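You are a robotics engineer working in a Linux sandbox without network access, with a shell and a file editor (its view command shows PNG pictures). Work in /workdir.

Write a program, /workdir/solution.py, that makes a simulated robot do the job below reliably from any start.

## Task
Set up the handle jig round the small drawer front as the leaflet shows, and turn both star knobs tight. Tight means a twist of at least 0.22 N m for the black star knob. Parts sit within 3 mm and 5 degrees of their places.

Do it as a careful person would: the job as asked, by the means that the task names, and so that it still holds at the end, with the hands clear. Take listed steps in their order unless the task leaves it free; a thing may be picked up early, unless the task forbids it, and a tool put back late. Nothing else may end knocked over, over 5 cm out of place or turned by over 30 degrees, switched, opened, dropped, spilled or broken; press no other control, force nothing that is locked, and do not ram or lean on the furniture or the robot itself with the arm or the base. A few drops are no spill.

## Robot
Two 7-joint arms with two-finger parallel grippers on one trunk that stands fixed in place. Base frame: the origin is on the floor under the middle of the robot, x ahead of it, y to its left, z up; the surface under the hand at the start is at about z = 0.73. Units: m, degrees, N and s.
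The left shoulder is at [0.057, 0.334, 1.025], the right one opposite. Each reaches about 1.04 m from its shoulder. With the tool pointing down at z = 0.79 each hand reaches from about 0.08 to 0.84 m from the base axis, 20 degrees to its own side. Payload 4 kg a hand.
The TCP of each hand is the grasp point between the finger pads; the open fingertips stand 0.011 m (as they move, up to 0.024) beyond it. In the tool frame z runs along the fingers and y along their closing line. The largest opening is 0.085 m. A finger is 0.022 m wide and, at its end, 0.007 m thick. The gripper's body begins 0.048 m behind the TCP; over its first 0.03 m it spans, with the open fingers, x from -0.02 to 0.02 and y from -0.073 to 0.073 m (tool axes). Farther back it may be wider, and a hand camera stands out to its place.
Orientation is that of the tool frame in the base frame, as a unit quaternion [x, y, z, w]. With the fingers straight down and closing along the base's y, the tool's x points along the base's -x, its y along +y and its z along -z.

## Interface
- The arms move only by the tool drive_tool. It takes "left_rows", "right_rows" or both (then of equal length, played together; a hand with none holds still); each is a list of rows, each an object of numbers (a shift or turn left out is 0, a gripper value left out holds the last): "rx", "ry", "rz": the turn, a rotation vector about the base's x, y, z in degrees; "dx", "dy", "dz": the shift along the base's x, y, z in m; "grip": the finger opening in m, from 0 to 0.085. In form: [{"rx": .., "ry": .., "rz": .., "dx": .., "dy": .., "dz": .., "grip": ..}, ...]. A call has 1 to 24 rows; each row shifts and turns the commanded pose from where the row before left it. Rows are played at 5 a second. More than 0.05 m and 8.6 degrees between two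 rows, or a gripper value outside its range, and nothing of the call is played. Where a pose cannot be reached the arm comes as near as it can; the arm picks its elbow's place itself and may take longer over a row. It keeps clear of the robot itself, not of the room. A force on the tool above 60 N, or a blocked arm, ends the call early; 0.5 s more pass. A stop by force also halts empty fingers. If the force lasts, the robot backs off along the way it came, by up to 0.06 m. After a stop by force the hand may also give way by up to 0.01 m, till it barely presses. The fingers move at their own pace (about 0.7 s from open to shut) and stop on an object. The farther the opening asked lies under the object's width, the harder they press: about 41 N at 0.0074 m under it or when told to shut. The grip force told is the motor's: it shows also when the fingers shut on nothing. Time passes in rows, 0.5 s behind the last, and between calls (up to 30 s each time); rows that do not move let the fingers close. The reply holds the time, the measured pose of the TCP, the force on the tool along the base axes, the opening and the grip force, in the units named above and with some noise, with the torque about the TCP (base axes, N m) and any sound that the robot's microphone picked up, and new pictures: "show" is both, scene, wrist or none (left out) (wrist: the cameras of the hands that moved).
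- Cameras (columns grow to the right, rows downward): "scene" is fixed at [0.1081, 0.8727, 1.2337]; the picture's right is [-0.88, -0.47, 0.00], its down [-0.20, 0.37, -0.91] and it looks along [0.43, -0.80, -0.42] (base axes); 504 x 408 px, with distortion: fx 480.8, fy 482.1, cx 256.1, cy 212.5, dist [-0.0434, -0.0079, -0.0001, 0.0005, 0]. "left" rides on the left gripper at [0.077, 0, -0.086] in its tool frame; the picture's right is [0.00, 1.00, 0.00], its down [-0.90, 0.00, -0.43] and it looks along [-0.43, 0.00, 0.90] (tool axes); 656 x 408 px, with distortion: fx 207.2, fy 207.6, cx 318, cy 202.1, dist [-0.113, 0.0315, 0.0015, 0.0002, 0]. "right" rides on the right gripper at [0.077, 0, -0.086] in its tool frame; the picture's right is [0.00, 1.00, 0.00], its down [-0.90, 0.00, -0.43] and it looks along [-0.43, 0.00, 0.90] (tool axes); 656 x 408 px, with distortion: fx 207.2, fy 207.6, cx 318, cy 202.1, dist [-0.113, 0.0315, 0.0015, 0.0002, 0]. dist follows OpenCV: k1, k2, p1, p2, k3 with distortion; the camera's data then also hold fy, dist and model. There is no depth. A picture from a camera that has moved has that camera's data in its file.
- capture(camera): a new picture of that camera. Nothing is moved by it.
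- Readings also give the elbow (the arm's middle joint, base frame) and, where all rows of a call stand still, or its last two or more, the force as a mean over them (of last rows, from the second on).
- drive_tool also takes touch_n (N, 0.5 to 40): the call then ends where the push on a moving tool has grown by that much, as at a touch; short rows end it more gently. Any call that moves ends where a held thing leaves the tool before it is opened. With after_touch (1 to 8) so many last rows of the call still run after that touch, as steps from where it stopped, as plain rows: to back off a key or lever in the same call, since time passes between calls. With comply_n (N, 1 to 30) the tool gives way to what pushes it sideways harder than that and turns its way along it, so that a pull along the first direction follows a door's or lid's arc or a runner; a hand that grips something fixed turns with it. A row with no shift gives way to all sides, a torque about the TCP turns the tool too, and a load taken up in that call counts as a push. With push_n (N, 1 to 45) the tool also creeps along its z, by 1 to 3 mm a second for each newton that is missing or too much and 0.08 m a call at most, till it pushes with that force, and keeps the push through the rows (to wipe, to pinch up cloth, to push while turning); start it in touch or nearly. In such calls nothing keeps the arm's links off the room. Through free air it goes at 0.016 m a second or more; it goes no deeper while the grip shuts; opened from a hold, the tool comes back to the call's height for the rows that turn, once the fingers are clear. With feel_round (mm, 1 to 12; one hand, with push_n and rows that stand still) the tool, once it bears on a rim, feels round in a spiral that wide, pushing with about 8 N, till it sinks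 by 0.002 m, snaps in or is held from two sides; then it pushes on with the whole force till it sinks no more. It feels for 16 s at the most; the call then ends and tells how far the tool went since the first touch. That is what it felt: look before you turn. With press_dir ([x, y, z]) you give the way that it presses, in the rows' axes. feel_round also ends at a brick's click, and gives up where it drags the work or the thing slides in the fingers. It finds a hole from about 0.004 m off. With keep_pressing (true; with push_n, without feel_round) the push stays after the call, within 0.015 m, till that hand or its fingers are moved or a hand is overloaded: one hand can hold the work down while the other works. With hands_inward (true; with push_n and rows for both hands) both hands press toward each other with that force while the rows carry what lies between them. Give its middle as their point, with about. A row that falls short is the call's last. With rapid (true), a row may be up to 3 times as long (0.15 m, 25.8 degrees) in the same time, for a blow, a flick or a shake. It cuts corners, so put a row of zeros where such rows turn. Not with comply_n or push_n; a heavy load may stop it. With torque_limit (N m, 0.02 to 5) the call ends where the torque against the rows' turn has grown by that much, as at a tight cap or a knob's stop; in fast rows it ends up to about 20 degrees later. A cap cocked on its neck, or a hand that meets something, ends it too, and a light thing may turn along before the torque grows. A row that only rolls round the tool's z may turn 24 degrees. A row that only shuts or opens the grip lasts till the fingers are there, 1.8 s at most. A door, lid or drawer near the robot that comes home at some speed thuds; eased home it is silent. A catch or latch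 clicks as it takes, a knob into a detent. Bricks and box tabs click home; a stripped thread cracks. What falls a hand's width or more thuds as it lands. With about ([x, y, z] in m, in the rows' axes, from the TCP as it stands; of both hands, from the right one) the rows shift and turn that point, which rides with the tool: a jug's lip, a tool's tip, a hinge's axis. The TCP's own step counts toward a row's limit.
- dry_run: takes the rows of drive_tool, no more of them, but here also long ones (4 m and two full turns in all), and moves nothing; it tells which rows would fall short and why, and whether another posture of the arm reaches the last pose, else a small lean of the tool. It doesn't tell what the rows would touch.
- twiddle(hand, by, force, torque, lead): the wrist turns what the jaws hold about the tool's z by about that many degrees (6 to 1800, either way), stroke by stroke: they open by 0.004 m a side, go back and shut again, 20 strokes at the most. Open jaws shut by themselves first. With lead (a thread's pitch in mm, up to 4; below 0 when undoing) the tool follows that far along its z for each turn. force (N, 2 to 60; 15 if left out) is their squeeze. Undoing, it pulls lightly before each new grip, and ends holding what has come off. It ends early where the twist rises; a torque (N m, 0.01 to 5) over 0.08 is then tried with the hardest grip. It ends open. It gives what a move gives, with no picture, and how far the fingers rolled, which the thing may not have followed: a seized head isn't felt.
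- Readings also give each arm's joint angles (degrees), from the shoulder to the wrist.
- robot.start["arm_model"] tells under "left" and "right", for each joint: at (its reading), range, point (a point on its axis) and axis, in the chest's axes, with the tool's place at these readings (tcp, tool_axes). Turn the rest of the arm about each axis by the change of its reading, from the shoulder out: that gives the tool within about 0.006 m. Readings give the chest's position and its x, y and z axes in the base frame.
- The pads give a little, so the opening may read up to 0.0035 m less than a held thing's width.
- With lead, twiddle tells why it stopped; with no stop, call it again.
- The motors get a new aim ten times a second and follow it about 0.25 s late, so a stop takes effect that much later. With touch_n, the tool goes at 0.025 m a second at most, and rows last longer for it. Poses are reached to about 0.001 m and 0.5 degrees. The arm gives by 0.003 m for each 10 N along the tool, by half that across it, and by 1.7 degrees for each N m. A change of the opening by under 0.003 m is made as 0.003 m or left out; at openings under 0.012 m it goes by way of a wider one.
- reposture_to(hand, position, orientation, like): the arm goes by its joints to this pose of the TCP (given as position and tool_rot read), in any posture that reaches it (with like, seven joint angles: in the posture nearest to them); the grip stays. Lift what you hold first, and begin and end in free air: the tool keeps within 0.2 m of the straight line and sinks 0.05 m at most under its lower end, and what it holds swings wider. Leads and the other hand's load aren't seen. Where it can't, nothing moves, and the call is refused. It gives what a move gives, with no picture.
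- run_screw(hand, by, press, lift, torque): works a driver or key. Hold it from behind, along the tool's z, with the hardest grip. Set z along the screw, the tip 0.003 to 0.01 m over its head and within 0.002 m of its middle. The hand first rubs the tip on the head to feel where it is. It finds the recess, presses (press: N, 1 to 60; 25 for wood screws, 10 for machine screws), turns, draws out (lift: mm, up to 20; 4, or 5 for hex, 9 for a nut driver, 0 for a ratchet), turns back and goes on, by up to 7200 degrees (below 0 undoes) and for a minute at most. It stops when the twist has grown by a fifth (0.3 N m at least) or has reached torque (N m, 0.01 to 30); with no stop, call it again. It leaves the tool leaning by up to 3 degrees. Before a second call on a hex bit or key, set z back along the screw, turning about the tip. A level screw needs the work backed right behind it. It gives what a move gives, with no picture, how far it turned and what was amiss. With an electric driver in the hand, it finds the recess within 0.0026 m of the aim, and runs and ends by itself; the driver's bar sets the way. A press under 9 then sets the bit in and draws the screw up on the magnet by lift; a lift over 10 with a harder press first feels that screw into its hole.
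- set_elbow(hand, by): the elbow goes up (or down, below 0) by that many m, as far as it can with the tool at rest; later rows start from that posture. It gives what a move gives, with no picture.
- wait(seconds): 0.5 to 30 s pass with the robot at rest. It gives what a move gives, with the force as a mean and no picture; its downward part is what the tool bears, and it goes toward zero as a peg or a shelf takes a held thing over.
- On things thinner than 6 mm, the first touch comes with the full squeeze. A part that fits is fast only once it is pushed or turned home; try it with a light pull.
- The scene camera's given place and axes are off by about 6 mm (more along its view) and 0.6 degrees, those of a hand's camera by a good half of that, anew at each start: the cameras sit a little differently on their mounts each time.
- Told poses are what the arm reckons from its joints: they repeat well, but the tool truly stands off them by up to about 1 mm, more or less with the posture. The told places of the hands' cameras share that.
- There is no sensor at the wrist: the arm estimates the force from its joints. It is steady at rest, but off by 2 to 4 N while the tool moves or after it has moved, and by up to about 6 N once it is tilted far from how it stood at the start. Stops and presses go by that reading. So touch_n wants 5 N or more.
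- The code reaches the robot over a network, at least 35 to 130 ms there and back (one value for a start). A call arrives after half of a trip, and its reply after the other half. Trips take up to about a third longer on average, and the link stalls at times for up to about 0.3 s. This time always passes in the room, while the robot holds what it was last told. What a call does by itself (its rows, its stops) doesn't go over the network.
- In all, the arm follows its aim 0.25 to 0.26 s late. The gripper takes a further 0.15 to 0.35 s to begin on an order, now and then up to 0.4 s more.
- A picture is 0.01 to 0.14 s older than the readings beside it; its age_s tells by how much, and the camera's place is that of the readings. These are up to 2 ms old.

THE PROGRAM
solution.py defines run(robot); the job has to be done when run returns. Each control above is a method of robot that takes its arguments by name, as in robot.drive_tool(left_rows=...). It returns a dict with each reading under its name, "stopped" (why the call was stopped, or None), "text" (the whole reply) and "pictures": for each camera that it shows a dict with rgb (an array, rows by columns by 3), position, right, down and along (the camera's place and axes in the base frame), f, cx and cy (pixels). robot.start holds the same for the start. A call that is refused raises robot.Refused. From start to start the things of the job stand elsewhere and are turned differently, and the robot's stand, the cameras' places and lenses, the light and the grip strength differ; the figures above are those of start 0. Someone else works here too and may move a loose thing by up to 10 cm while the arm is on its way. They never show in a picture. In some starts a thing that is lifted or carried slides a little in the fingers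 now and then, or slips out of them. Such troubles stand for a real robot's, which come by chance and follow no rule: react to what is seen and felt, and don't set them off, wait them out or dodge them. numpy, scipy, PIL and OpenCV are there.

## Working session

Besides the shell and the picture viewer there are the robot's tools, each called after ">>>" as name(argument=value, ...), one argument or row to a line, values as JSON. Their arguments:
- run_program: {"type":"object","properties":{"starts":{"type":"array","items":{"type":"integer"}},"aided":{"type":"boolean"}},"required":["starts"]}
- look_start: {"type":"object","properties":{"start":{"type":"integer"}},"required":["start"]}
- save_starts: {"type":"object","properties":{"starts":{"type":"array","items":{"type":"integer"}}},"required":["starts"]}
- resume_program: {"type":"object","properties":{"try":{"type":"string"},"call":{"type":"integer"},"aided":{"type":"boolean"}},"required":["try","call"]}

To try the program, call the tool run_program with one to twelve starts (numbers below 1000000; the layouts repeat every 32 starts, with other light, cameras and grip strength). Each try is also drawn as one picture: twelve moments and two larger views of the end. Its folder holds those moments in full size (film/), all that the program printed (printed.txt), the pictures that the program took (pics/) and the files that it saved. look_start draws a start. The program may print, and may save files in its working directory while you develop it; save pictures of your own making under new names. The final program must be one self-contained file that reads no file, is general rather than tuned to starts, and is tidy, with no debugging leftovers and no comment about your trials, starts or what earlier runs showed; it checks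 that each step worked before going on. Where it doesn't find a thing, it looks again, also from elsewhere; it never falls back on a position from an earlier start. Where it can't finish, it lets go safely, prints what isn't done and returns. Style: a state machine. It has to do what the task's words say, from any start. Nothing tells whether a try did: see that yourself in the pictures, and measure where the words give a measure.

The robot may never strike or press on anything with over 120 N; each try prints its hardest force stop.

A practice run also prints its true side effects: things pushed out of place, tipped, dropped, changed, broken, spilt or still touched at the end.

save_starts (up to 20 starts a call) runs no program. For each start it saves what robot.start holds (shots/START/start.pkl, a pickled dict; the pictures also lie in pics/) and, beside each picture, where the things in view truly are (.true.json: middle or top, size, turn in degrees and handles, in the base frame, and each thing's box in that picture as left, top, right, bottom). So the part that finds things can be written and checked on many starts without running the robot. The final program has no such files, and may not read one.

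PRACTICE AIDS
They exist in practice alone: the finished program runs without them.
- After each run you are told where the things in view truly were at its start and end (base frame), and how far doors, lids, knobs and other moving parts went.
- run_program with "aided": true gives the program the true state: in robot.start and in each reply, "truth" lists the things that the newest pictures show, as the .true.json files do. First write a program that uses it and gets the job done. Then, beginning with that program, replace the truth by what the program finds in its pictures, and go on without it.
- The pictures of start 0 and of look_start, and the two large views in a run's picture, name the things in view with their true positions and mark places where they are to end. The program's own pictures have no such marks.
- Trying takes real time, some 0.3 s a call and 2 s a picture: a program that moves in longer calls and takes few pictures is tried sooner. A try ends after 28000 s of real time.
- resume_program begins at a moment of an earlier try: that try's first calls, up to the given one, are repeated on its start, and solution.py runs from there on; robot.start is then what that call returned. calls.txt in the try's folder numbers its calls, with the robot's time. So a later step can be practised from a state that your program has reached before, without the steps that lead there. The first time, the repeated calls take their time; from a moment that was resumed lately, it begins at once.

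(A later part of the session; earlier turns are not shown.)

```bash
cd /workdir && cat src/70_job.py
```

```text
# ---------------------------------------------------------------------------------------------- the job

TOUCH = 7.0
MOST_SETBACKS = 30
JUST_TAKEN, CARRIED, HANDED_OVER = (2, 0.8), (0.6, 2.5), (3, 2)


def survey_poses(hand, round_number):
    """Places from which a hand looks over its half of the table, a little different each time."""
    across, along, turn = [(0, 0, 0), (-0.04, 0.06, 25), (0.01, -0.06, -20)][round_number % 3]
    places = [(0.38, 0.36, 1.02, 90, 0), (0.50, 0.12, 1.10, 110, 0), (0.58, 0.33, 1.10, 180, 0), (0.40, 0.40, 0.92, 90, 0),
              (0.40, 0.25, 0.92, 90, 0), (0.40, 0.10, 0.92, 90, 0), (0.66, 0.10, 0.92, 90, 0), (0.67, 0.25, 0.92, 90, 0),
              (0.72, 0.40, 0.92, 70, 0), (0.75, 0.39, 0.92, 180, 25), (0.68, 0.34, 0.92, 180, 0), (0.50, 0.25, 0.92, 180, 0),
              (0.33, 0.25, 0.92, 180, 0)]
    poses = [tool_pose([x + across, min(y + along, 0.40) * hand.side, z], (yaw + turn) * hand.side, pitch)
             for x, y, z, yaw, pitch in places]
    return [T for T in poses if hand.ease(T) > 0.1]


def circling_poses(hand, base):
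    """Places from which a hand looks at the base from all round."""
    poses = []
    for yaw, pitch in ((290, 0), (240, 25), (200, 0), (150, 10), (100, 0), (80, 25), (80, -22), (40, 0)):
        T = tool_pose([0, 0, 0], yaw * hand.side, pitch)
        target = apply(base.T, [-0.02, 0.05 * hand.side, 0.012])
        place = target - T[:3, :3] @ [0.044, 0, 0.132]
        place[2] = max(place[2], 0.87)
        homeward = unit((hand.shoulder - target) * [1, 1, 0])
        poses += islice((pose(place + back * homeward, T[:3, :3]) for back in np.arange(0, 0.12, 0.01)
                         if hand.ease(pose(place + back * homeward, T[:3, :3])) > 0.3), 1)
    return poses


class Job:
    """The state machine: each state does one thing, checks it, and returns the next state.

    plan is the carry under way; held is the pose of its part in the tool frame while the fingers have it,
    and slack how far that may be off.
    """

    def __init__(self, robot):
        self.robot, self.hands = robot, [Hand(robot, 'left'), Hand(robot, 'right')]
        self.bench = self.plan = self.held = self.slack = None
        self.surveys = self.setbacks = 0
        self.tight = []

    def run(self):
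        state = self.wake
        while state:
            state = self.step(state)

    def step(self, state):
        try:
            return state()
        except self.robot.Refused as refusal:
            if state == self.finish:
                return self.report
            return self.setback(f'A move was refused: {refusal}', self.survey if self.held is None else self.recover, 3)

    def setback(self, reason, state, weight=1):
        """Notes that something did not work, and goes on with that state unless too much has gone wrong."""
        print(reason)
        self.setbacks += weight
        return state if self.setbacks <= MOST_SETBACKS else self.finish

    @property
    def hand(self):
        return self.plan.hold.hand

    @property
    def kind(self):
        return self.plan.hold.body.kind

    def other(self, hand):
        return self.hands[hand is self.hands[0]]

    # ------------------------------------------------------------------ getting about

    def travel(self, hand, end, grip=None):
        """Takes a hand, with what it holds, to a pose by a clear way. False if it did not get there."""
        if grip and grip < hand.gap - 0.002:
            hand.set_fingers(grip)
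        points = hand_points(round(hand.gap, 3))
        loaded = self.held is not None and hand is self.hand
        if loaded:
            points = np.vstack([points, apply(self.held, self.kind.points)])
        stops = plan_route(hand, end, self.bench.relief(), points)
        if stops is None or not hand.move(*stops, step=0.03 if loaded else 0.04):
            return False
        if grip and grip > hand.gap + 0.002:
            hand.set_fingers(grip)
        return True

    def park(self, hand):
        if np.linalg.norm((hand.tool - hand.home)[:3, 3]) > 0.03 and not (self.bench and self.travel(hand, hand.home, OPEN)):
            hand.rise(max(0.93 - hand.tool[2, 3], 0))
            hand.move(hand.home, grip=OPEN)
        if abs(hand.reading('joint angles')[2]) > 20 and hand.tool[2, 3] > 0.92:
            hand.reposture(hand.home)

    def look_from(self, hand, poses):
        for each in self.hands:
            self.park(each)
        views = [hand.look() for T in poses if hand.move(T)]
        hand.move(hand.home)
        return views

    # ------------------------------------------------------------------ looking over the table

    def wake(self):
        for hand in self.hands:
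            hand.reposture(hand.home)
        return self.survey

    def survey(self):
        views = [view for hand in self.hands for view in self.look_from(hand, survey_poses(hand, self.surveys))]
        self.surveys += 1
        if self.bench is None:
            for hand in self.hands:
                hand.table_colour = np.nanmedian([table_colour(view.rgb) for view in views if view.hand is hand], axis=0)
            base = find_base(views)
            if base is None:
                return self.setback('The base is not to be seen.', self.survey, 8)
            self.bench = Bench(base)
        for hand in self.hands:
            views += self.look_from(hand, circling_poses(hand, self.bench.base))
            if not hand.calibrated:
                seen = calibrate(hand, self.bench.base.T, [view for view in views if view.hand is hand])
                if self.other(hand).calibrated:
                    hand.offset = self.bench.base.position - seen[:3, 3]
                    hand.aim = hand.tool
                self.bench.base.T = shifted(seen, hand.offset)
        self.bench.refit(self.bench.base, best_views(views, self.bench.base.position, 12))
        self.bench.loose = []
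        for slot in self.bench.open_slots():
            self.bench.confirm(slot, best_views(views, apply(self.bench.base.T, slot.local[:3, 3]), 6), 0.4)
        self.bench.survey(views)
        return self.choose

    # ------------------------------------------------------------------ fetching a part

    def plans_for(self, body, hand, purpose):
        """Ways to bring a part into the jig directly or through the other hand, or to shift it to where there is room."""
        kind, relief = body.kind, self.bench.relief(without=body)
        if purpose == 'fit' and body.upright:
            yield plan_carry(holds_on(hand, body, main_grip(kind), relief), slot_goals(self.bench, kind), relief)
        for grip in {main_grip(kind), spare_grip(kind)} if purpose == 'turn' and not body.upright else ():
            yield plan_handover(holds_on(hand, body, grip, relief), self.other(hand), slot_goals(self.bench, kind), relief)
        if purpose == 'shift':
            yield plan_carry(holds_on(hand, body, main_grip(kind), relief), table_goals(kind, nearest_rest(body), self.bench.relief()), relief)
        if purpose == 'fetch out' and not kind.long:
            yield plan_carry(rough_holds(hand, body, relief), table_goals(kind, body.T[:3, :3], self.bench.relief()), relief)
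        if purpose == 'nudge':
            yield from nudges_of(hand, body, relief)

    def best_plan(self, parts, hands, purposes=('fit', 'turn', 'shift', 'fetch out')):
        for purpose in purposes:
            plans = [plan for body in parts for hand in hands for plan in self.plans_for(body, hand, purpose) if plan]
            if plans:
                return min(plans, key=cost_of)
        return None

    def choose(self):
        slots = self.bench.open_slots()
        if not slots:
            return self.tighten
        parts = (list(filter(self.bench.on_jig, self.bench.loose))
                 or [body for body in self.bench.loose if any(slot.kind is body.kind for slot in slots)])
        if not parts:
            return self.setback(f'No {slots[0].kind.name} is to be seen.', self.survey, 5)
        in_the_way = [body for body in self.bench.loose if body not in parts
                      and any(np.linalg.norm(body.position - part.position) < body.kind.radius + 0.05 for part in parts)]
        self.plan = self.best_plan(parts, self.hands) or self.best_plan(in_the_way, self.hands, ('shift', 'fetch out'))
        if self.plan:
            return self.approach
        self.plan = self.best_plan(parts, self.hands, ['nudge'])
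        return self.nudge if self.plan else self.setback(f'No hand can get at the {parts[0].kind.name}.', self.survey, 5)

    def nudge(self):
        """Moves a part a little that cannot be taken as it lies."""
        hand, hold = self.hand, self.plan.hold
        self.park(self.other(hand))
        if self.travel(hand, backed(hold.pick, LOOK_HEIGHT)):
            hand.set_fingers(hold.opening)
            if hold.rough and hand.move(hold.pick, step=0.004, touch_n=TOUCH):
                hand.set_fingers(0)
                hand.set_fingers(hand.gap + 0.008)
            elif not hold.rough and not hand.move(shifted(hold.pick, -0.025 * UP), step=0.004, touch_n=TOUCH):
                hand.move(self.plan.goal @ inverse(hold.body.T) @ hand.aim, step=0.003, push_n=10)
            hand.rise(LOOK_HEIGHT)
        return self.balk(f'The {self.kind.name} could not be taken as it lay.')

    def balk(self, reason):
        """Gives up a try at taking a part, so that the next try goes about it in another way."""
        self.hand.balked.append(self.plan.hold.pick)
        return self.setback(reason, self.survey)

    def approach(self):
        """Goes above the part, looks at it and its neighbours, and plans anew from what is seen there."""
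        hand, body = self.hand, self.plan.hold.body
        self.park(self.other(hand))
        for _ in range(3):
            above = backed(self.plan.hold.pick, LOOK_HEIGHT)
            if not self.travel(hand, above, self.plan.hold.opening):
                return self.balk(f'The way to the {body.kind.name} is not clear.')
            if not self.bench.refresh(hand.look(), body):
                return self.setback(f'Things round the {body.kind.name} are not where they were.', self.survey)
            self.plan = self.best_plan([body], [hand])
            if self.plan is None:
                return self.setback(f'The {body.kind.name} cannot be taken as planned.', self.choose)
            pick = self.plan.hold.pick
            if np.linalg.norm((pick - above)[:2, 3]) < 0.02 and turn_between(pick, above) < 35:
                break
        return self.grasp

    def close_on(self, hold):
        """Shuts a hand's fingers. False if they do not then stand as far apart as the part is wide."""
        hold.hand.set_fingers(0)
        if hold.rough:
            hold.width = float(np.clip(hold.hand.gap, 0.012, hold.width))
        return -0.004 < hold.hand.gap - hold.width < 0.003

    def grasp(self):
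        hold, hand, name = self.plan.hold, self.hand, self.kind.name
        above = backed(hold.pick, LOOK_HEIGHT)
        if not self.travel(hand, above, hold.opening):
            return self.balk(f'The way to the {name} is not clear.')
        hand.move(hold.pick, step=0.004, touch_n=TOUCH)
        if hand.tool[2, 3] - hold.pick[2, 3] > 0.0025:
            hand.move(above)
            return self.balk(f'The fingers met something above the {name}.')
        clearance = -self.bench.relief(without=hold.body).intrusion(hold.pick[None], hand_points(hold.width))[0, 0]
        if self.kind is WASHER and clearance < 0.004:
            # So flat a part is only caught by fingertips that stand on what it lies on.
            hand.set_fingers(hold.width + 0.007)
            hand.rise(-0.006, step=0.0007, touch_n=TOUCH)
        if not self.close_on(hold):
            hand.set_fingers(hold.opening)
            hand.move(above)
            return self.balk(f'The fingers did not close on the {name}.')
        self.bench.take(hold.body)
        self.held, self.slack = inverse(hold.grasp), JUST_TAKEN
        self.held[::2, 3] = (inverse(hand.tool) @ hold.pick @ self.held)[::2, 3]
        if not hand.rise(0.03, step=0.005, touch_n=20) or not self.see_held(hand.look()):
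            return self.recover
        return self.carry

    def holding(self):
        return self.hand.gap > self.plan.hold.width - 0.007

    def see_held(self, view):
        """Measures how the part sits in the fingers. False if it is not seen there."""
        if self.plan.hold.rough:
            return self.holding()
        T, score = fit_held(self.kind, view.tool @ self.held, view, self.slack)
        if score < (0.2 if self.plan.then else 0.3) or not self.holding():
            return False
        self.held, self.slack = inverse(view.tool) @ T, CARRIED
        return True

    def recover(self):
        """After a slip, or with a part that sits badly in the fingers: frees the hand and looks over the table."""
        self.hand.call('wait', seconds=1.5)
        self.free_hand()
        return self.setback(f'The {self.kind.name} was not held as it should be.', self.survey)

    def free_hand(self):
        """Puts whatever the fingers still hold down on a free part of the table."""
        hand, hold = self.hand, self.plan.hold
        if hand.gap > 0.006:
            tool = pose(hand.tool[:3, 3], min(hold.pick, self.plan.goal @ hold.grasp, key=lean_of)[:3, :3])
            part = tool @ self.held
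            for spot in self.bench.relief().free_spots(self.kind.radius, 5):
                if self.travel(hand, shifted(tool, np.r_[spot - part[:2, 3], TABLE_Z + 0.03 - self.kind.bottom(part)])):
                    break
            hand.rise(TABLE_Z - hand.tool[2, 3], step=0.004, touch_n=TOUCH)
        hand.set_fingers(hold.width + 0.012)
        self.held = None
        hand.rise(LOOK_HEIGHT)

    # ------------------------------------------------------------------ putting it in its place

    def seat(self):
        """The tool's pose that puts the held part at its goal."""
        return self.plan.goal @ inverse(self.held)

    def carry(self):
        height = 0 if self.plan.then else 0.01 + (self.plan.slot.travel if self.plan.slot else 0)
        if not self.travel(self.hand, shifted(self.seat(), height * UP)):
            self.hand.balked.append(self.seat())
            return self.recover
        return self.hand_over if self.plan.then else self.align if self.plan.slot else self.set_down

    def hand_over(self):
        """The other hand takes the part by its top."""
        giver, given, hold = self.hand, self.plan.hold, self.plan.then.hold
        taker = hold.hand
        if not self.holding():
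            return self.recover
        pick = giver.tool @ self.held @ inverse(self.plan.goal) @ hold.pick
        if self.travel(taker, pick @ STAND_OFF, hold.opening):
            if taker.move(pick, step=0.004, touch_n=TOUCH) and self.holding() and self.close_on(hold):
                giver.set_fingers(given.width + 0.012)
                giver.move(giver.aim @ STAND_OFF, step=0.015)
                self.plan, self.held, self.slack = self.plan.then, inverse(hold.grasp), HANDED_OVER
                self.park(giver)
                return self.carry
            taker.set_fingers(hold.opening)
            taker.move(pick @ STAND_OFF)
        self.park(taker)
        return self.recover

    def set_down(self):
        """Stands the part on the table, to be taken again in another way."""
        hand, kind = self.hand, self.kind
        if not self.see_held(hand.look()):
            return self.recover
        hand.move(shifted(self.seat(), -0.004 * UP), step=0.0015, touch_n=TOUCH)
        if not self.holding():
            return self.recover
        body = identify(kind, self.plan.goal, self.let_go(), self.bench.bodies())
        if body.score < 0.4:
            return self.setback(f'The {kind.name} did not stay where it was set down.', self.survey)
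        self.bench.loose.append(body)
        return self.setback(f'The {kind.name} has been moved to where there is more room.', self.choose)

    def let_go(self):
        """Opens the fingers, lifts the hand, and returns pictures of the place."""
        self.hand.set_fingers(self.plan.hold.width + 0.007)
        self.held = None
        return self.look_back(self.hand)

    def look_back(self, hand):
        """Lifts a hand from its work and takes two pictures of it, from different places."""
        hand.rise(LOOK_HEIGHT)
        views = [hand.look()]
        aside = hand.tool[:3, 1] * [1, 1, 0]
        ways = [shifted(hand.tool, way * aside + 0.025 * UP) for way in (-0.05, 0.05)]
        if self.travel(hand, max(ways, key=hand.ease)):
            views.append(hand.look())
        return views

    def align(self):
        """Measures the part and its place in one picture, and brings the one above the other."""
        hand, slot = self.hand, self.plan.slot
        for _ in range(3):
            view = hand.look()
            if not self.see_held(view):
                return self.recover
            place = self.bench.locate(slot, view, Body(slot.kind, view.tool @ self.held))
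            self.plan.goal = min(slot.kind.twins(place, like=self.plan.goal), key=lambda T: turn_between(T, self.plan.goal))
            hover = shifted(self.seat(), (slot.travel + 0.008) * UP)
            if np.linalg.norm((hover - view.tool)[:2, 3]) < 0.003 and turn_between(hover, view.tool) < 2:
                break
            hand.move(hover)
        return self.insert

    def insert(self):
        hand, slot, seat = self.hand, self.plan.slot, self.seat()

        def left_to_go():
            return hand.tool[2, 3] - seat[2, 3]

        hand.move(shifted(seat, (slot.travel + 0.006) * UP), step=0.005)
        hand.move(shifted(seat, -0.004 * UP), step=0.002, touch_n=TOUCH)
        slack = self.plan.drop + 0.004
        if left_to_go() > slack and self.holding():
            hand.drive([hand.aim] * 2, push_n=12, feel_round=5, press_dir=[0, 0, -1])
        if not self.holding():
            return self.recover
        if left_to_go() < slack and (slot.kind is not KNOB or self.thread_takes()):
            return self.release
        hand.rise(slot.travel + 0.01 - left_to_go(), step=0.01)
        self.plan.misses += 1
        return self.setback(f'The {slot.kind.name} did not go in.', self.align if self.plan.misses < 3 else self.recover)

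    def thread_takes(self):
        """Gives a knob a first turn, bearing lightly on it, and tries with a light pull whether its thread has taken."""
        hand = self.hand
        knob = pose(shifted(hand.tool @ self.held, -0.0025 * UP)[:3, 3], self.plan.goal[:3, :3])
        hand.move(*(knob @ turn @ inverse(self.held) for turn in FIRST_TURN))
        start = hand.tool
        hand.rise(0.011, step=0.001, touch_n=16)
        caught = hand.tool[2, 3] - start[2, 3] < 0.003
        if caught:
            hand.move(start)
        return caught

    def release(self):
        slot, knob = self.plan.slot, self.hand.tool @ self.held
        views = self.let_go()
        self.bench.refit(self.bench.base, views)
        if slot.kind is KNOB:
            slot.seen = pose(slot.local[:3, 3], self.bench.base.T[:3, :3].T @ knob[:3, :3])
        elif not self.bench.confirm(slot, views, 0.3):
            return self.setback(f'The {slot.kind.name} is not seen to sit in its place.', self.survey)
        return self.choose

    # ------------------------------------------------------------------ the knobs, and the end

    def tighten(self):
        """Turns the next knob down till the twist is reached, and looks whether it has come down on its washer."""
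        slack = [slot for slot in self.bench.slots if slot.kind is KNOB and slot not in self.tight]
        if not slack:
            return self.finish
        slot = slack[0]
        grip = apply(self.bench.base.T, slot.seen[:3, 3]) + (KNOB.size[2] / 2 - KNOB.depth + tip_reach(KNOB.width)) * UP
        hand = max(self.hands, key=lambda hand: hand.ease(tool_pose(grip, 180)))
        self.park(self.other(hand))
        if not self.travel(hand, tool_pose(grip + LOOK_HEIGHT * UP, 180), KNOB.width + 0.016):
            return self.setback('The way to a knob is not clear.', self.tighten, 3)
        self.bench.refit(self.bench.base, [hand.look()])
        grip[:2] = apply(self.bench.base.T, slot.local[:3, 3])[:2]
        hand.move(tool_pose(grip + 0.03 * UP, 180))
        hand.move(tool_pose(grip, 180), step=0.004, touch_n=TOUCH)
        twisted = any(hand.screw() for _ in range(6))
        hand.set_fingers(KNOB.width + 0.016)
        seen, score = self.bench.measure(slot.kind, shifted(slot.local, -KNOB_RUN / 2 * UP), self.look_back(hand))
        if not twisted or (score > 0.3 and seen[2, 3] > slot.local[2, 3] - KNOB_RUN + 0.003):
            return self.setback('A knob did not come down tight.', self.tighten, 8)
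        self.tight.append(slot)
        return self.tighten

    def finish(self):
        if self.held is not None:
            self.free_hand()
        for hand in self.hands:
            self.park(hand)
        return self.report

    def report(self):
        slots = self.bench.slots if self.bench else leaflet()
        undone = [f'the {slot.kind.name} of step {slot.step} is not in place' for slot in slots if slot.seen is None]
        undone += ['a star knob is not tight' for slot in slots if slot.kind is KNOB and slot not in self.tight]
        print('Not done: ' + '; '.join(undone) + '.' if undone else 'The jig is set up and both knobs are tight.')


def run(robot):
    Job(robot).run()
```

```bash
cd /workdir && cat src/10_geometry.py src/15_kit.py src/20_view.py
```

```text
from dataclasses import dataclass, replace
from functools import cache, cached_property
from itertools import chain, islice, product

import cv2
import numpy as np
from scipy.spatial.transform import Rotation

MM = 0.001
UP = np.array([0.0, 0.0, 1.0])
FINGERS_DOWN = np.diag([-1.0, 1.0, -1.0])


# ---------------------------------------------------------------------------------------------- geometry

def unit(v):
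    return v / (np.linalg.norm(v, axis=-1, keepdims=True) + 1e-12)


def pose(position=(0, 0, 0), rotation=np.eye(3)):
    T = np.eye(4)
    T[:3, :3], T[:3, 3] = rotation, position
    return T


def euler(yaw=0.0, pitch=0.0, roll=0.0):
    return Rotation.from_euler('ZYX', [yaw, pitch, roll], degrees=True).as_matrix()


def spin(rotation_vector):
    return cv2.Rodrigues(np.asarray(rotation_vector, float))[0]


def shifted(T, shift):
    return pose(T[:3, 3] + shift, T[:3, :3])


def apply(T, points):
    return np.asarray(points) @ T[:3, :3].T + T[:3, 3]


def carried(poses, points):
    """The points as each of many poses carries them: [pose, point, axis]."""
    return np.einsum('nij,pj->npi', poses[:, :3, :3], points, optimize=True) + poses[:, None, :3, 3]


def inverse(T):
    return pose(-T[:3, :3].T @ T[:3, 3], T[:3, :3].T)


def between(T, other, share):
    turn = Rotation.from_matrix(other[:3, :3] @ T[:3, :3].T).as_rotvec()
    return pose(T[:3, 3] + share * (other - T)[:3, 3], spin(share * turn) @ T[:3, :3])


def angle_between(a, b):
    return np.degrees(np.arccos(np.clip(np.sum(unit(a) * unit(b), axis=-1), -1, 1)))


def turn_between(T, other):
    return np.degrees(Rotation.from_matrix(T[:3, :3].T @ other[:3, :3]).magnitude())


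def tool_pose(position, yaw, pitch=0.0, roll=0.0):
    """Fingers down at zero angles; a positive pitch raises the hand's camera."""
    return pose(position, euler(yaw, pitch, roll) @ FINGERS_DOWN)


def tool_angles(T):
    """How a tool is leant from straight down (a rotation vector's x and y) and its yaw before that, in degrees."""
    lean = unit(np.cross(-UP, T[:3, 2])) * angle_between(-UP, T[:3, 2])
    level = spin(np.radians(-lean)) @ T[:3, :3] @ FINGERS_DOWN
    return np.r_[lean[:2], np.degrees(np.arctan2(level[1, 0], level[0, 0]))]


# ---------------------------------------------------------------------------------------------- the kit (sizes in mm)

def circle(radius, x=0.0, y=0.0, lobes=0, swell=0.0, corners=32):
    turn = np.arange(corners) * 2 * np.pi / corners
    return (radius + swell * np.cos(lobes * turn))[:, None] * np.c_[-np.sin(turn), np.cos(turn)] + [x, y]


def rectangle(width, length):
    return np.array([[1, -1], [1, 1], [-1, 1], [-1, -1]]) * [width / 2, length / 2]


class Prism:
    """An outline drawn out along z: its corners, its bounding planes and points along its edges."""

    def __init__(self, outline, bottom, top, bevel=0.0, hole=False):
        outline, bottom, top, bevel = np.asarray(outline) * MM, bottom * MM, top * MM, bevel * MM
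        ring = np.c_[outline, np.zeros(len(outline))]
        self.corners = np.vstack([ring + bottom * UP, ring + top * UP])
        sides = np.roll(ring, -1, axis=0) - ring
        outward = unit(np.cross(sides, UP))
        self.planes = np.vstack([outward, UP, -UP])
        self.offsets = (self.corners @ self.planes.T).max(axis=0)
        outward = -outward if hole else outward
        edges = []
        for index, (corner, side, normal) in enumerate(zip(ring, sides, outward)):
            count = int(np.clip(np.linalg.norm(side) / 0.003, 1, 24))
            for share in (np.arange(count) + 0.5) / count:
                for level, face in ((top, UP), (bottom, -UP)):
                    point = corner + share * side + level * UP - 0.3 * bevel * (face + normal)
                    edges.append(np.r_[point, unit(side), face, normal, hole])
            if not hole:
                for level in np.arange(bottom + 0.002, top - 0.0015, 0.0025):
                    edges.append(np.r_[corner + level * UP, UP, outward[index - 1], normal, hole])
        self.edges = np.array(edges)

    def distance(self, points):
        """Roughly how far points lie outside it; below zero inside."""
        return (points @ self.planes.T - self.offsets).max(axis=1)

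    def crossing(self, eye, points):
        """Where the lines from an eye through points enter it, as shares of the way; inf if they miss it."""
        rate = (points - eye) @ self.planes.T
        share = (self.offsets - 0.0002 - self.planes @ eye) / np.where(np.abs(rate) < 1e-12, 1e-12, rate)
        enter = np.where(rate < 0, share, -np.inf).max(axis=1)
        return np.where(enter < np.where(rate >= 0, share, np.inf).min(axis=1), enter, np.inf)


class Kind:
    """A sort of thing. Its frame lies in its middle, z up as it sits in the jig, y along its length.

    rests: the angles about y at which it can lie still; fold: its symmetry about z (0 if round);
    flips: whether it is the same upside down; depth: how far below its top the fingertips take it;
    drop: from how far above its seat it may be let go; perch: how high above the table its own support holds it.
    """

    def __init__(self, name, material, prisms, holes=(), rests=(0,), fold=0, flips=False, depth=0.0, drop=0.0, perch=0.0):
        self.name, self.material, self.prisms, self.holes = name, material, prisms, holes
        self.rests, self.fold, self.flips = rests, fold, flips
        self.depth, self.drop, self.perch = depth * MM, drop * MM, perch * MM
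        self.corners = np.vstack([prism.corners for prism in prisms])
        self.size = np.ptp(self.corners, axis=0)
        self.radius = np.linalg.norm(self.corners, axis=1).max()
        self.long = self.size[1] > 0.1
        self.across = np.eye(3)[0 if self.long else 1]
        self.width = self.size @ self.across
        self.edges = np.vstack([prism.edges for prism in (*prisms, *holes)])
        self.edge_owner = np.concatenate([np.full(len(prism.edges), n) for n, prism in enumerate((*prisms, *holes))])
        self.points = self.edges[self.edge_owner < len(prisms), :3]

    def bottom(self, T):
        return apply(T, self.corners)[:, 2].min()

    def twins(self, T, like=None):
        """The poses that look the same as this one. Those of a round thing begin with x upward, or as in another pose."""
        if self.fold == 0:
            first = (UP if like is None else like[:3, 0]) @ T[:3, :3]
            T = T @ pose(rotation=euler(np.degrees(np.arctan2(first[1], first[0]))))
        count = self.fold or 24
        return np.array([T @ pose(rotation=euler(360 * n / count, over)) for n in range(count) for over in (0, 180)[:1 + self.flips]])


def bore(radius, half_height, x=0.0, y=0.0):
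    return Prism(circle(radius, x, y, corners=16), -half_height, half_height, hole=True)


def bush(name, material, bore_radius):
    return Kind(name, material, [Prism(circle(10.2), -0.5, 11.5, 0.5), Prism(circle(6.6), -11.5, -0.5, 0.5)],
                [bore(bore_radius, 11.5)], rests=(0, 180, 90), depth=9.5)


DOG_HOLES = [(38.5, -54.5), (38.5, 54.5), (0, -95.5), (0, 95.5)]
FENCE_X, DOWELS, STUDS, BUSH_PITCH = -38.5, (-45, 45), (-125, 125), 32
KNOB_RUN = 6.6 * MM

BASE = Kind('base', 'wood', [Prism(rectangle(144, 300), -12, 12)],
            [bore(8.9, 12, x, y) for x, y in DOG_HOLES] + [bore(5.9, 12, FENCE_X, y) for y in DOWELS]
            + [bore(3.5, 12, x, y) for x in (-56, 56) for y in (-135, 135)], fold=1)
RACK = Kind('rack', 'wood', [Prism(rectangle(110, 260), -12, 12)], fold=2)
STAND = Kind('fence stand', 'wood', [Prism(rectangle(30, 150), -8.5, 8.5)], [bore(5.9, 8.5, 0, y) for y in DOWELS], fold=2)
STUD = Kind('stud', 'silver', [Prism(circle(4), -21.5, 21.5)])
PEG = Kind('washer peg', 'wood', [Prism(circle(7), -12, -2), Prism(circle(3), -2, 5.5)])
DOG = Kind('brass dog', 'brass', [Prism(circle(10), 1.2, 16.8, 1.2), Prism(circle(7.6), -16.8, 1.2, 1)],
           rests=(0, 180, 83), depth=12.5)
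FENCE = Kind('fence', 'beech', [Prism(rectangle(20, 140), -2.5, 15.5)]
             + [Prism(circle(4.7, 0, y, corners=16), -15.5, -2.5, 1) for y in DOWELS],
             rests=(0, 180, 90), fold=2, depth=13, perch=4)
FRONT = Kind('drawer front', 'beech', [Prism(rectangle(56, 170), -9, 9)], rests=(0, 90), fold=2, flips=True, depth=6, drop=8)
SPACER = Kind('spacer block', 'brown', [Prism(rectangle(32, 32), -9.5, 9.5, 1)], [bore(4.7, 9.5)],
              rests=(0, 90), fold=4, flips=True, depth=14)
BAR = Kind('guide bar', 'red', [Prism(rectangle(40, 290), -6, 6, 1)],
           [bore(4.5, 6, 0, y) for y in STUDS] + [bore(7.4, 6, 0, n * BUSH_PITCH) for n in range(-2, 3)],
           rests=(0, 90), fold=2, flips=True, depth=10, drop=3, perch=6)
BLACK_BUSH = bush('black bush', 'black', 4)
SILVER_BUSH = bush('silver bush', 'silver', 2.3)
WASHER = Kind('washer', 'silver', [Prism(circle(12), -2, 2, 0.5)], [bore(4.8, 2)], flips=True, depth=5, drop=6, perch=34)
KNOB = Kind('star knob', 'black', [Prism(circle(18.5, lobes=5, swell=1.7, corners=40), -3, 10.5, 1.5), Prism(circle(9.3), -10.5, -3)],
            [bore(4.3, 10.5)], rests=(0, 180, 90, 35), fold=5, depth=13)


class Body:
    """A thing in the room, and how well the pictures bore it out."""

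    def __init__(self, kind, T, score=0.0):
        self.kind, self.T, self.score = kind, T, score

    @property
    def position(self):
        return self.T[:3, 3]

    @property
    def upright(self):
        return self.T[2, 2] > 0.8 or (self.kind.flips and self.T[2, 2] < -0.8)

    def distance(self, points):
        """Roughly how far points lie outside its solid; below zero inside."""
        local = apply(inverse(self.T), points)
        solid = np.min([prism.distance(local) for prism in self.kind.prisms], axis=0)
        return np.max([solid] + [-hole.distance(local * [1, 1, 0]) for hole in self.kind.holes], axis=0)


class Slot:
    """A place in the jig: the leaflet's step, the thing's pose in the base's frame, and how far it slides in.

    aim: how far off its middle the thing is put, within its play, to leave room for the drawer front.
    seen: the pose, also in the base's frame, in which the thing has been seen to sit there.
    """

    def __init__(self, step, kind, place, travel, aim=(0, 0)):
        self.step, self.kind, self.local, self.travel = step, kind, pose(np.array(place) * MM), travel * MM
        self.aim, self.seen = np.r_[aim, 0] * MM, None

    def fits(self, seen):
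        """Whether a pose in the base's frame lies within 3 mm and 5 degrees of this place."""
        turned = angle_between(seen[:3, 2], UP) if self.kind.fold in (0, 5) else turn_between(seen, self.local)
        return np.linalg.norm(seen[:3, 3] - self.local[:3, 3]) < 0.003 and turned < 5


def leaflet():
    return ([Slot(2, DOG, (x, y, 10.8), 18, (0.4, 0) if x else (0, np.sign(y) * 0.4)) for x, y in DOG_HOLES]
            + [Slot(3, FENCE, (FENCE_X, 0, 14.5), 13, (-0.4, 0)), Slot(4, FRONT, (0, 0, 21), 18)]
            + [Slot(5, SPACER, (0, y, 21.5), 43) for y in STUDS] + [Slot(6, BAR, (0, 0, 37), 24)]
            + [Slot(7, SILVER_BUSH if n else BLACK_BUSH, (0, n * BUSH_PITCH, 43.5), 11) for n in (0, -2, 2)]
            + [Slot(8, WASHER, (0, y, 45), 12) for y in STUDS] + [Slot(9, KNOB, (0, y, 64.1), 1.4) for y in STUDS])


# ---------------------------------------------------------------------------------------------- pictures

def tip_reach(gap):
    """How far the fingertips stand beyond the TCP at an opening."""
    return np.interp(gap, [0.02, 0.03, 0.04, 0.056, 0.066, 0.085], [0.0241, 0.0235, 0.0221, 0.0196, 0.0173, 0.0107])


def finger_sections(gap):
    """One finger from its tip back to the palm, as sections: half width, inner y, outer y, z (tool axes)."""
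    inner, tip = gap / 2, tip_reach(gap)
    return np.array([[0.011, inner, inner + 0.008, tip], [0.011, inner, inner + 0.011, tip - 0.006],
                     [0.011, inner, inner + 0.015, tip - 0.036], [0.0195, inner, inner + 0.016, tip - 0.039],
                     [0.0195, inner, inner + 0.032, tip - 0.046], [0.02, 0.0, max(inner + 0.032, 0.062), -0.064],
                     [0.038, 0.0, 0.055 + 0.2 * gap, -0.075]])


def ramp(value, zero, one):
    return np.clip((value - zero) / (one - zero), 0, 1)


def table_colour(rgb):
    """The usual colour of the green table top in a picture."""
    pixels = rgb[:rgb.shape[0] // 2].reshape(-1, 3).astype(float)
    red, green, blue = pixels.T
    greenish = (green > 1.12 * red) & (green > 0.95 * blue) & (green > 30)
    return np.median(pixels[greenish], axis=0) if greenish.sum() > 3000 else np.full(3, np.nan)


def materials(rgb, table):
    """How much each pixel looks like each material (0..255), judged by its colour beside that of the table."""
    tint = np.log((cv2.GaussianBlur(rgb.astype(np.float32), (0, 0), 0.7) + 3) / (table + 3).astype(np.float32))
    light = tint[..., 1]
    red, blue = tint[..., 0] - light, tint[..., 2] - light

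    def near(first, last, spread):
        (r0, b0), (r1, b1) = first, last
        share = np.clip(((red - r0) * (r1 - r0) + (blue - b0) * (b1 - b0)) / ((r1 - r0) ** 2 + (b1 - b0) ** 2), 0, 1)
        return ramp(np.hypot(red - r0 - share * (r1 - r0), blue - b0 - share * (b1 - b0)), 1.5 * spread, 0.5 * spread)

    scores = {
        'table': ramp(red - 0.25 * np.minimum(-blue, 0.2), 0.13, 0.07) * ramp(blue, -0.3, -0.2) * ramp(blue, 0.17, 0.11)
        * ramp(light, -1.5, -1.1),
        'shadow': ramp(light, -0.9, -1.2) * ramp(red, 0.3, 0.2),
        'brass': ramp(-blue - 0.8 * np.maximum(red - 0.45, 0), 0.38, 0.58) * ramp(light, -1.2, -0.8),
        'silver': np.maximum(near((0.17, 0.13), (0.23, 0.19), 0.085) * ramp(light, -0.55, -0.25), ramp(rgb.min(axis=2), 225.0, 240.0)),
        'black': near((0.16, 0.13), (0.25, 0.22), 0.12) * ramp(light, -0.15, -0.45),
        'brown': near((0.38, 0.1), (0.72, -0.25), 0.13) * ramp(light, 0.45, 0.2),
        'wood': near((0.3, 0.0), (0.52, -0.26), 0.12) * ramp(light, -0.3, 0.1),
        'red': ramp(red + 1.5 * np.clip(blue, -0.4, 0.15), 0.6, 0.85)}
    scores['beech'] = scores['wood'] * ramp(red - 0.5 * blue, 0.33, 0.45)
    return {name: (255 * score).astype(np.uint8) for name, score in scores.items()}


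class View:
    """One picture of a hand's camera, with the corrections known for that camera."""

    def __init__(self, picture, hand, tool, gap):
        self.rgb = np.ascontiguousarray(picture['rgb'], np.uint8)
        self.hand, self.told_tool, self.gap = hand, tool, gap
        self.told = pose(picture['position'], np.array([picture['right'], picture['down'], picture['along']]).T)
        self.focal = np.array([picture['f'], picture.get('fy', picture['f'])])
        self.centre = np.array([picture['cx'], picture['cy']])
        self.dist = np.array(picture.get('dist', np.zeros(5)), float)
        self.mask_mount = self.mask = None

    @property
    def tool(self):
        return shifted(self.told_tool, self.hand.offset)

    @property
    def camera(self):
        return shifted(self.told, self.hand.offset) @ self.hand.mount

    @cached_property
    def material(self):
        return materials(self.rgb, self.hand.table_colour)

    def colour_of(self, kind, T):
        """How much each pixel looks like a thing in a pose. Edge on, the guide bar shows only bare wood."""
        edge_on = kind is BAR and abs(unit(self.camera[:3, 3] - T[:3, 3]) @ T[:3, 2]) < 0.15
        return self.material['wood' if edge_on else kind.material]

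    @property
    def clear(self):
        """255 where the picture shows the room, 0 where it shows the hand itself or is too near its rim."""
        if self.mask_mount is not self.hand.mount:
            covered = np.zeros(self.rgb.shape[:2], np.uint8)
            sections = finger_sections(self.gap)
            for side in (-1, 1):
                rims = [[(x, side * y, z) for x in (-half, half) for y in (inner, outer)] for half, inner, outer, z in sections]
                for near, far in zip(rims, rims[1:]):
                    fill_hull(covered, self.project(apply(self.tool, near + far)))
            covered = cv2.dilate(covered, np.ones((3, 3)), iterations=1 if self.hand.calibrated else 14)
            covered[:3], covered[-45:], covered[:, :3], covered[:, -3:] = 1, 1, 1, 1
            self.mask_mount, self.mask = self.hand.mount, np.where(covered, 0, 255).astype(np.uint8)
        return self.mask

    def pixels(self, local):
        """Pixel places of points in the camera's frame; far outside the picture for points it cannot see."""
        depth = np.maximum(local[..., 2], 1e-4)
        x, y = local[..., 0] / depth, local[..., 1] / depth
        k1, k2, p1, p2, k3 = self.dist.tolist()
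        r2 = np.minimum(x * x + y * y, 9.0)
        radial = 1 + r2 * (k1 + r2 * (k2 + r2 * k3))
        u = x * radial + 2 * p1 * x * y + p2 * (r2 + 2 * x * x)
        v = y * radial + p1 * (r2 + 2 * y * y) + 2 * p2 * x * y
        return np.stack([u * float(self.focal[0]) + float(self.centre[0]),
                         v * float(self.focal[1]) + float(self.centre[1])], axis=-1)

    def project(self, points):
        return self.pixels(apply(inverse(self.camera), points))

    def sees(self, points):
        return sample(self.clear, self.project(np.reshape(points, (1, -1, 3))))[0] > 250


def sample(image, pixels):
    """An image's values at a 2-d array of pixel places; zero outside it."""
    return cv2.remap(image, np.clip(pixels, -9, 9999).astype(np.float32), None, cv2.INTER_LINEAR)


def fill_hull(image, points, value=1):
    hull = cv2.convexHull(np.round(np.clip(points, -2000, 3000) * 8).astype(np.int32))
    cv2.fillConvexPoly(image, hull, value, shift=3)
```

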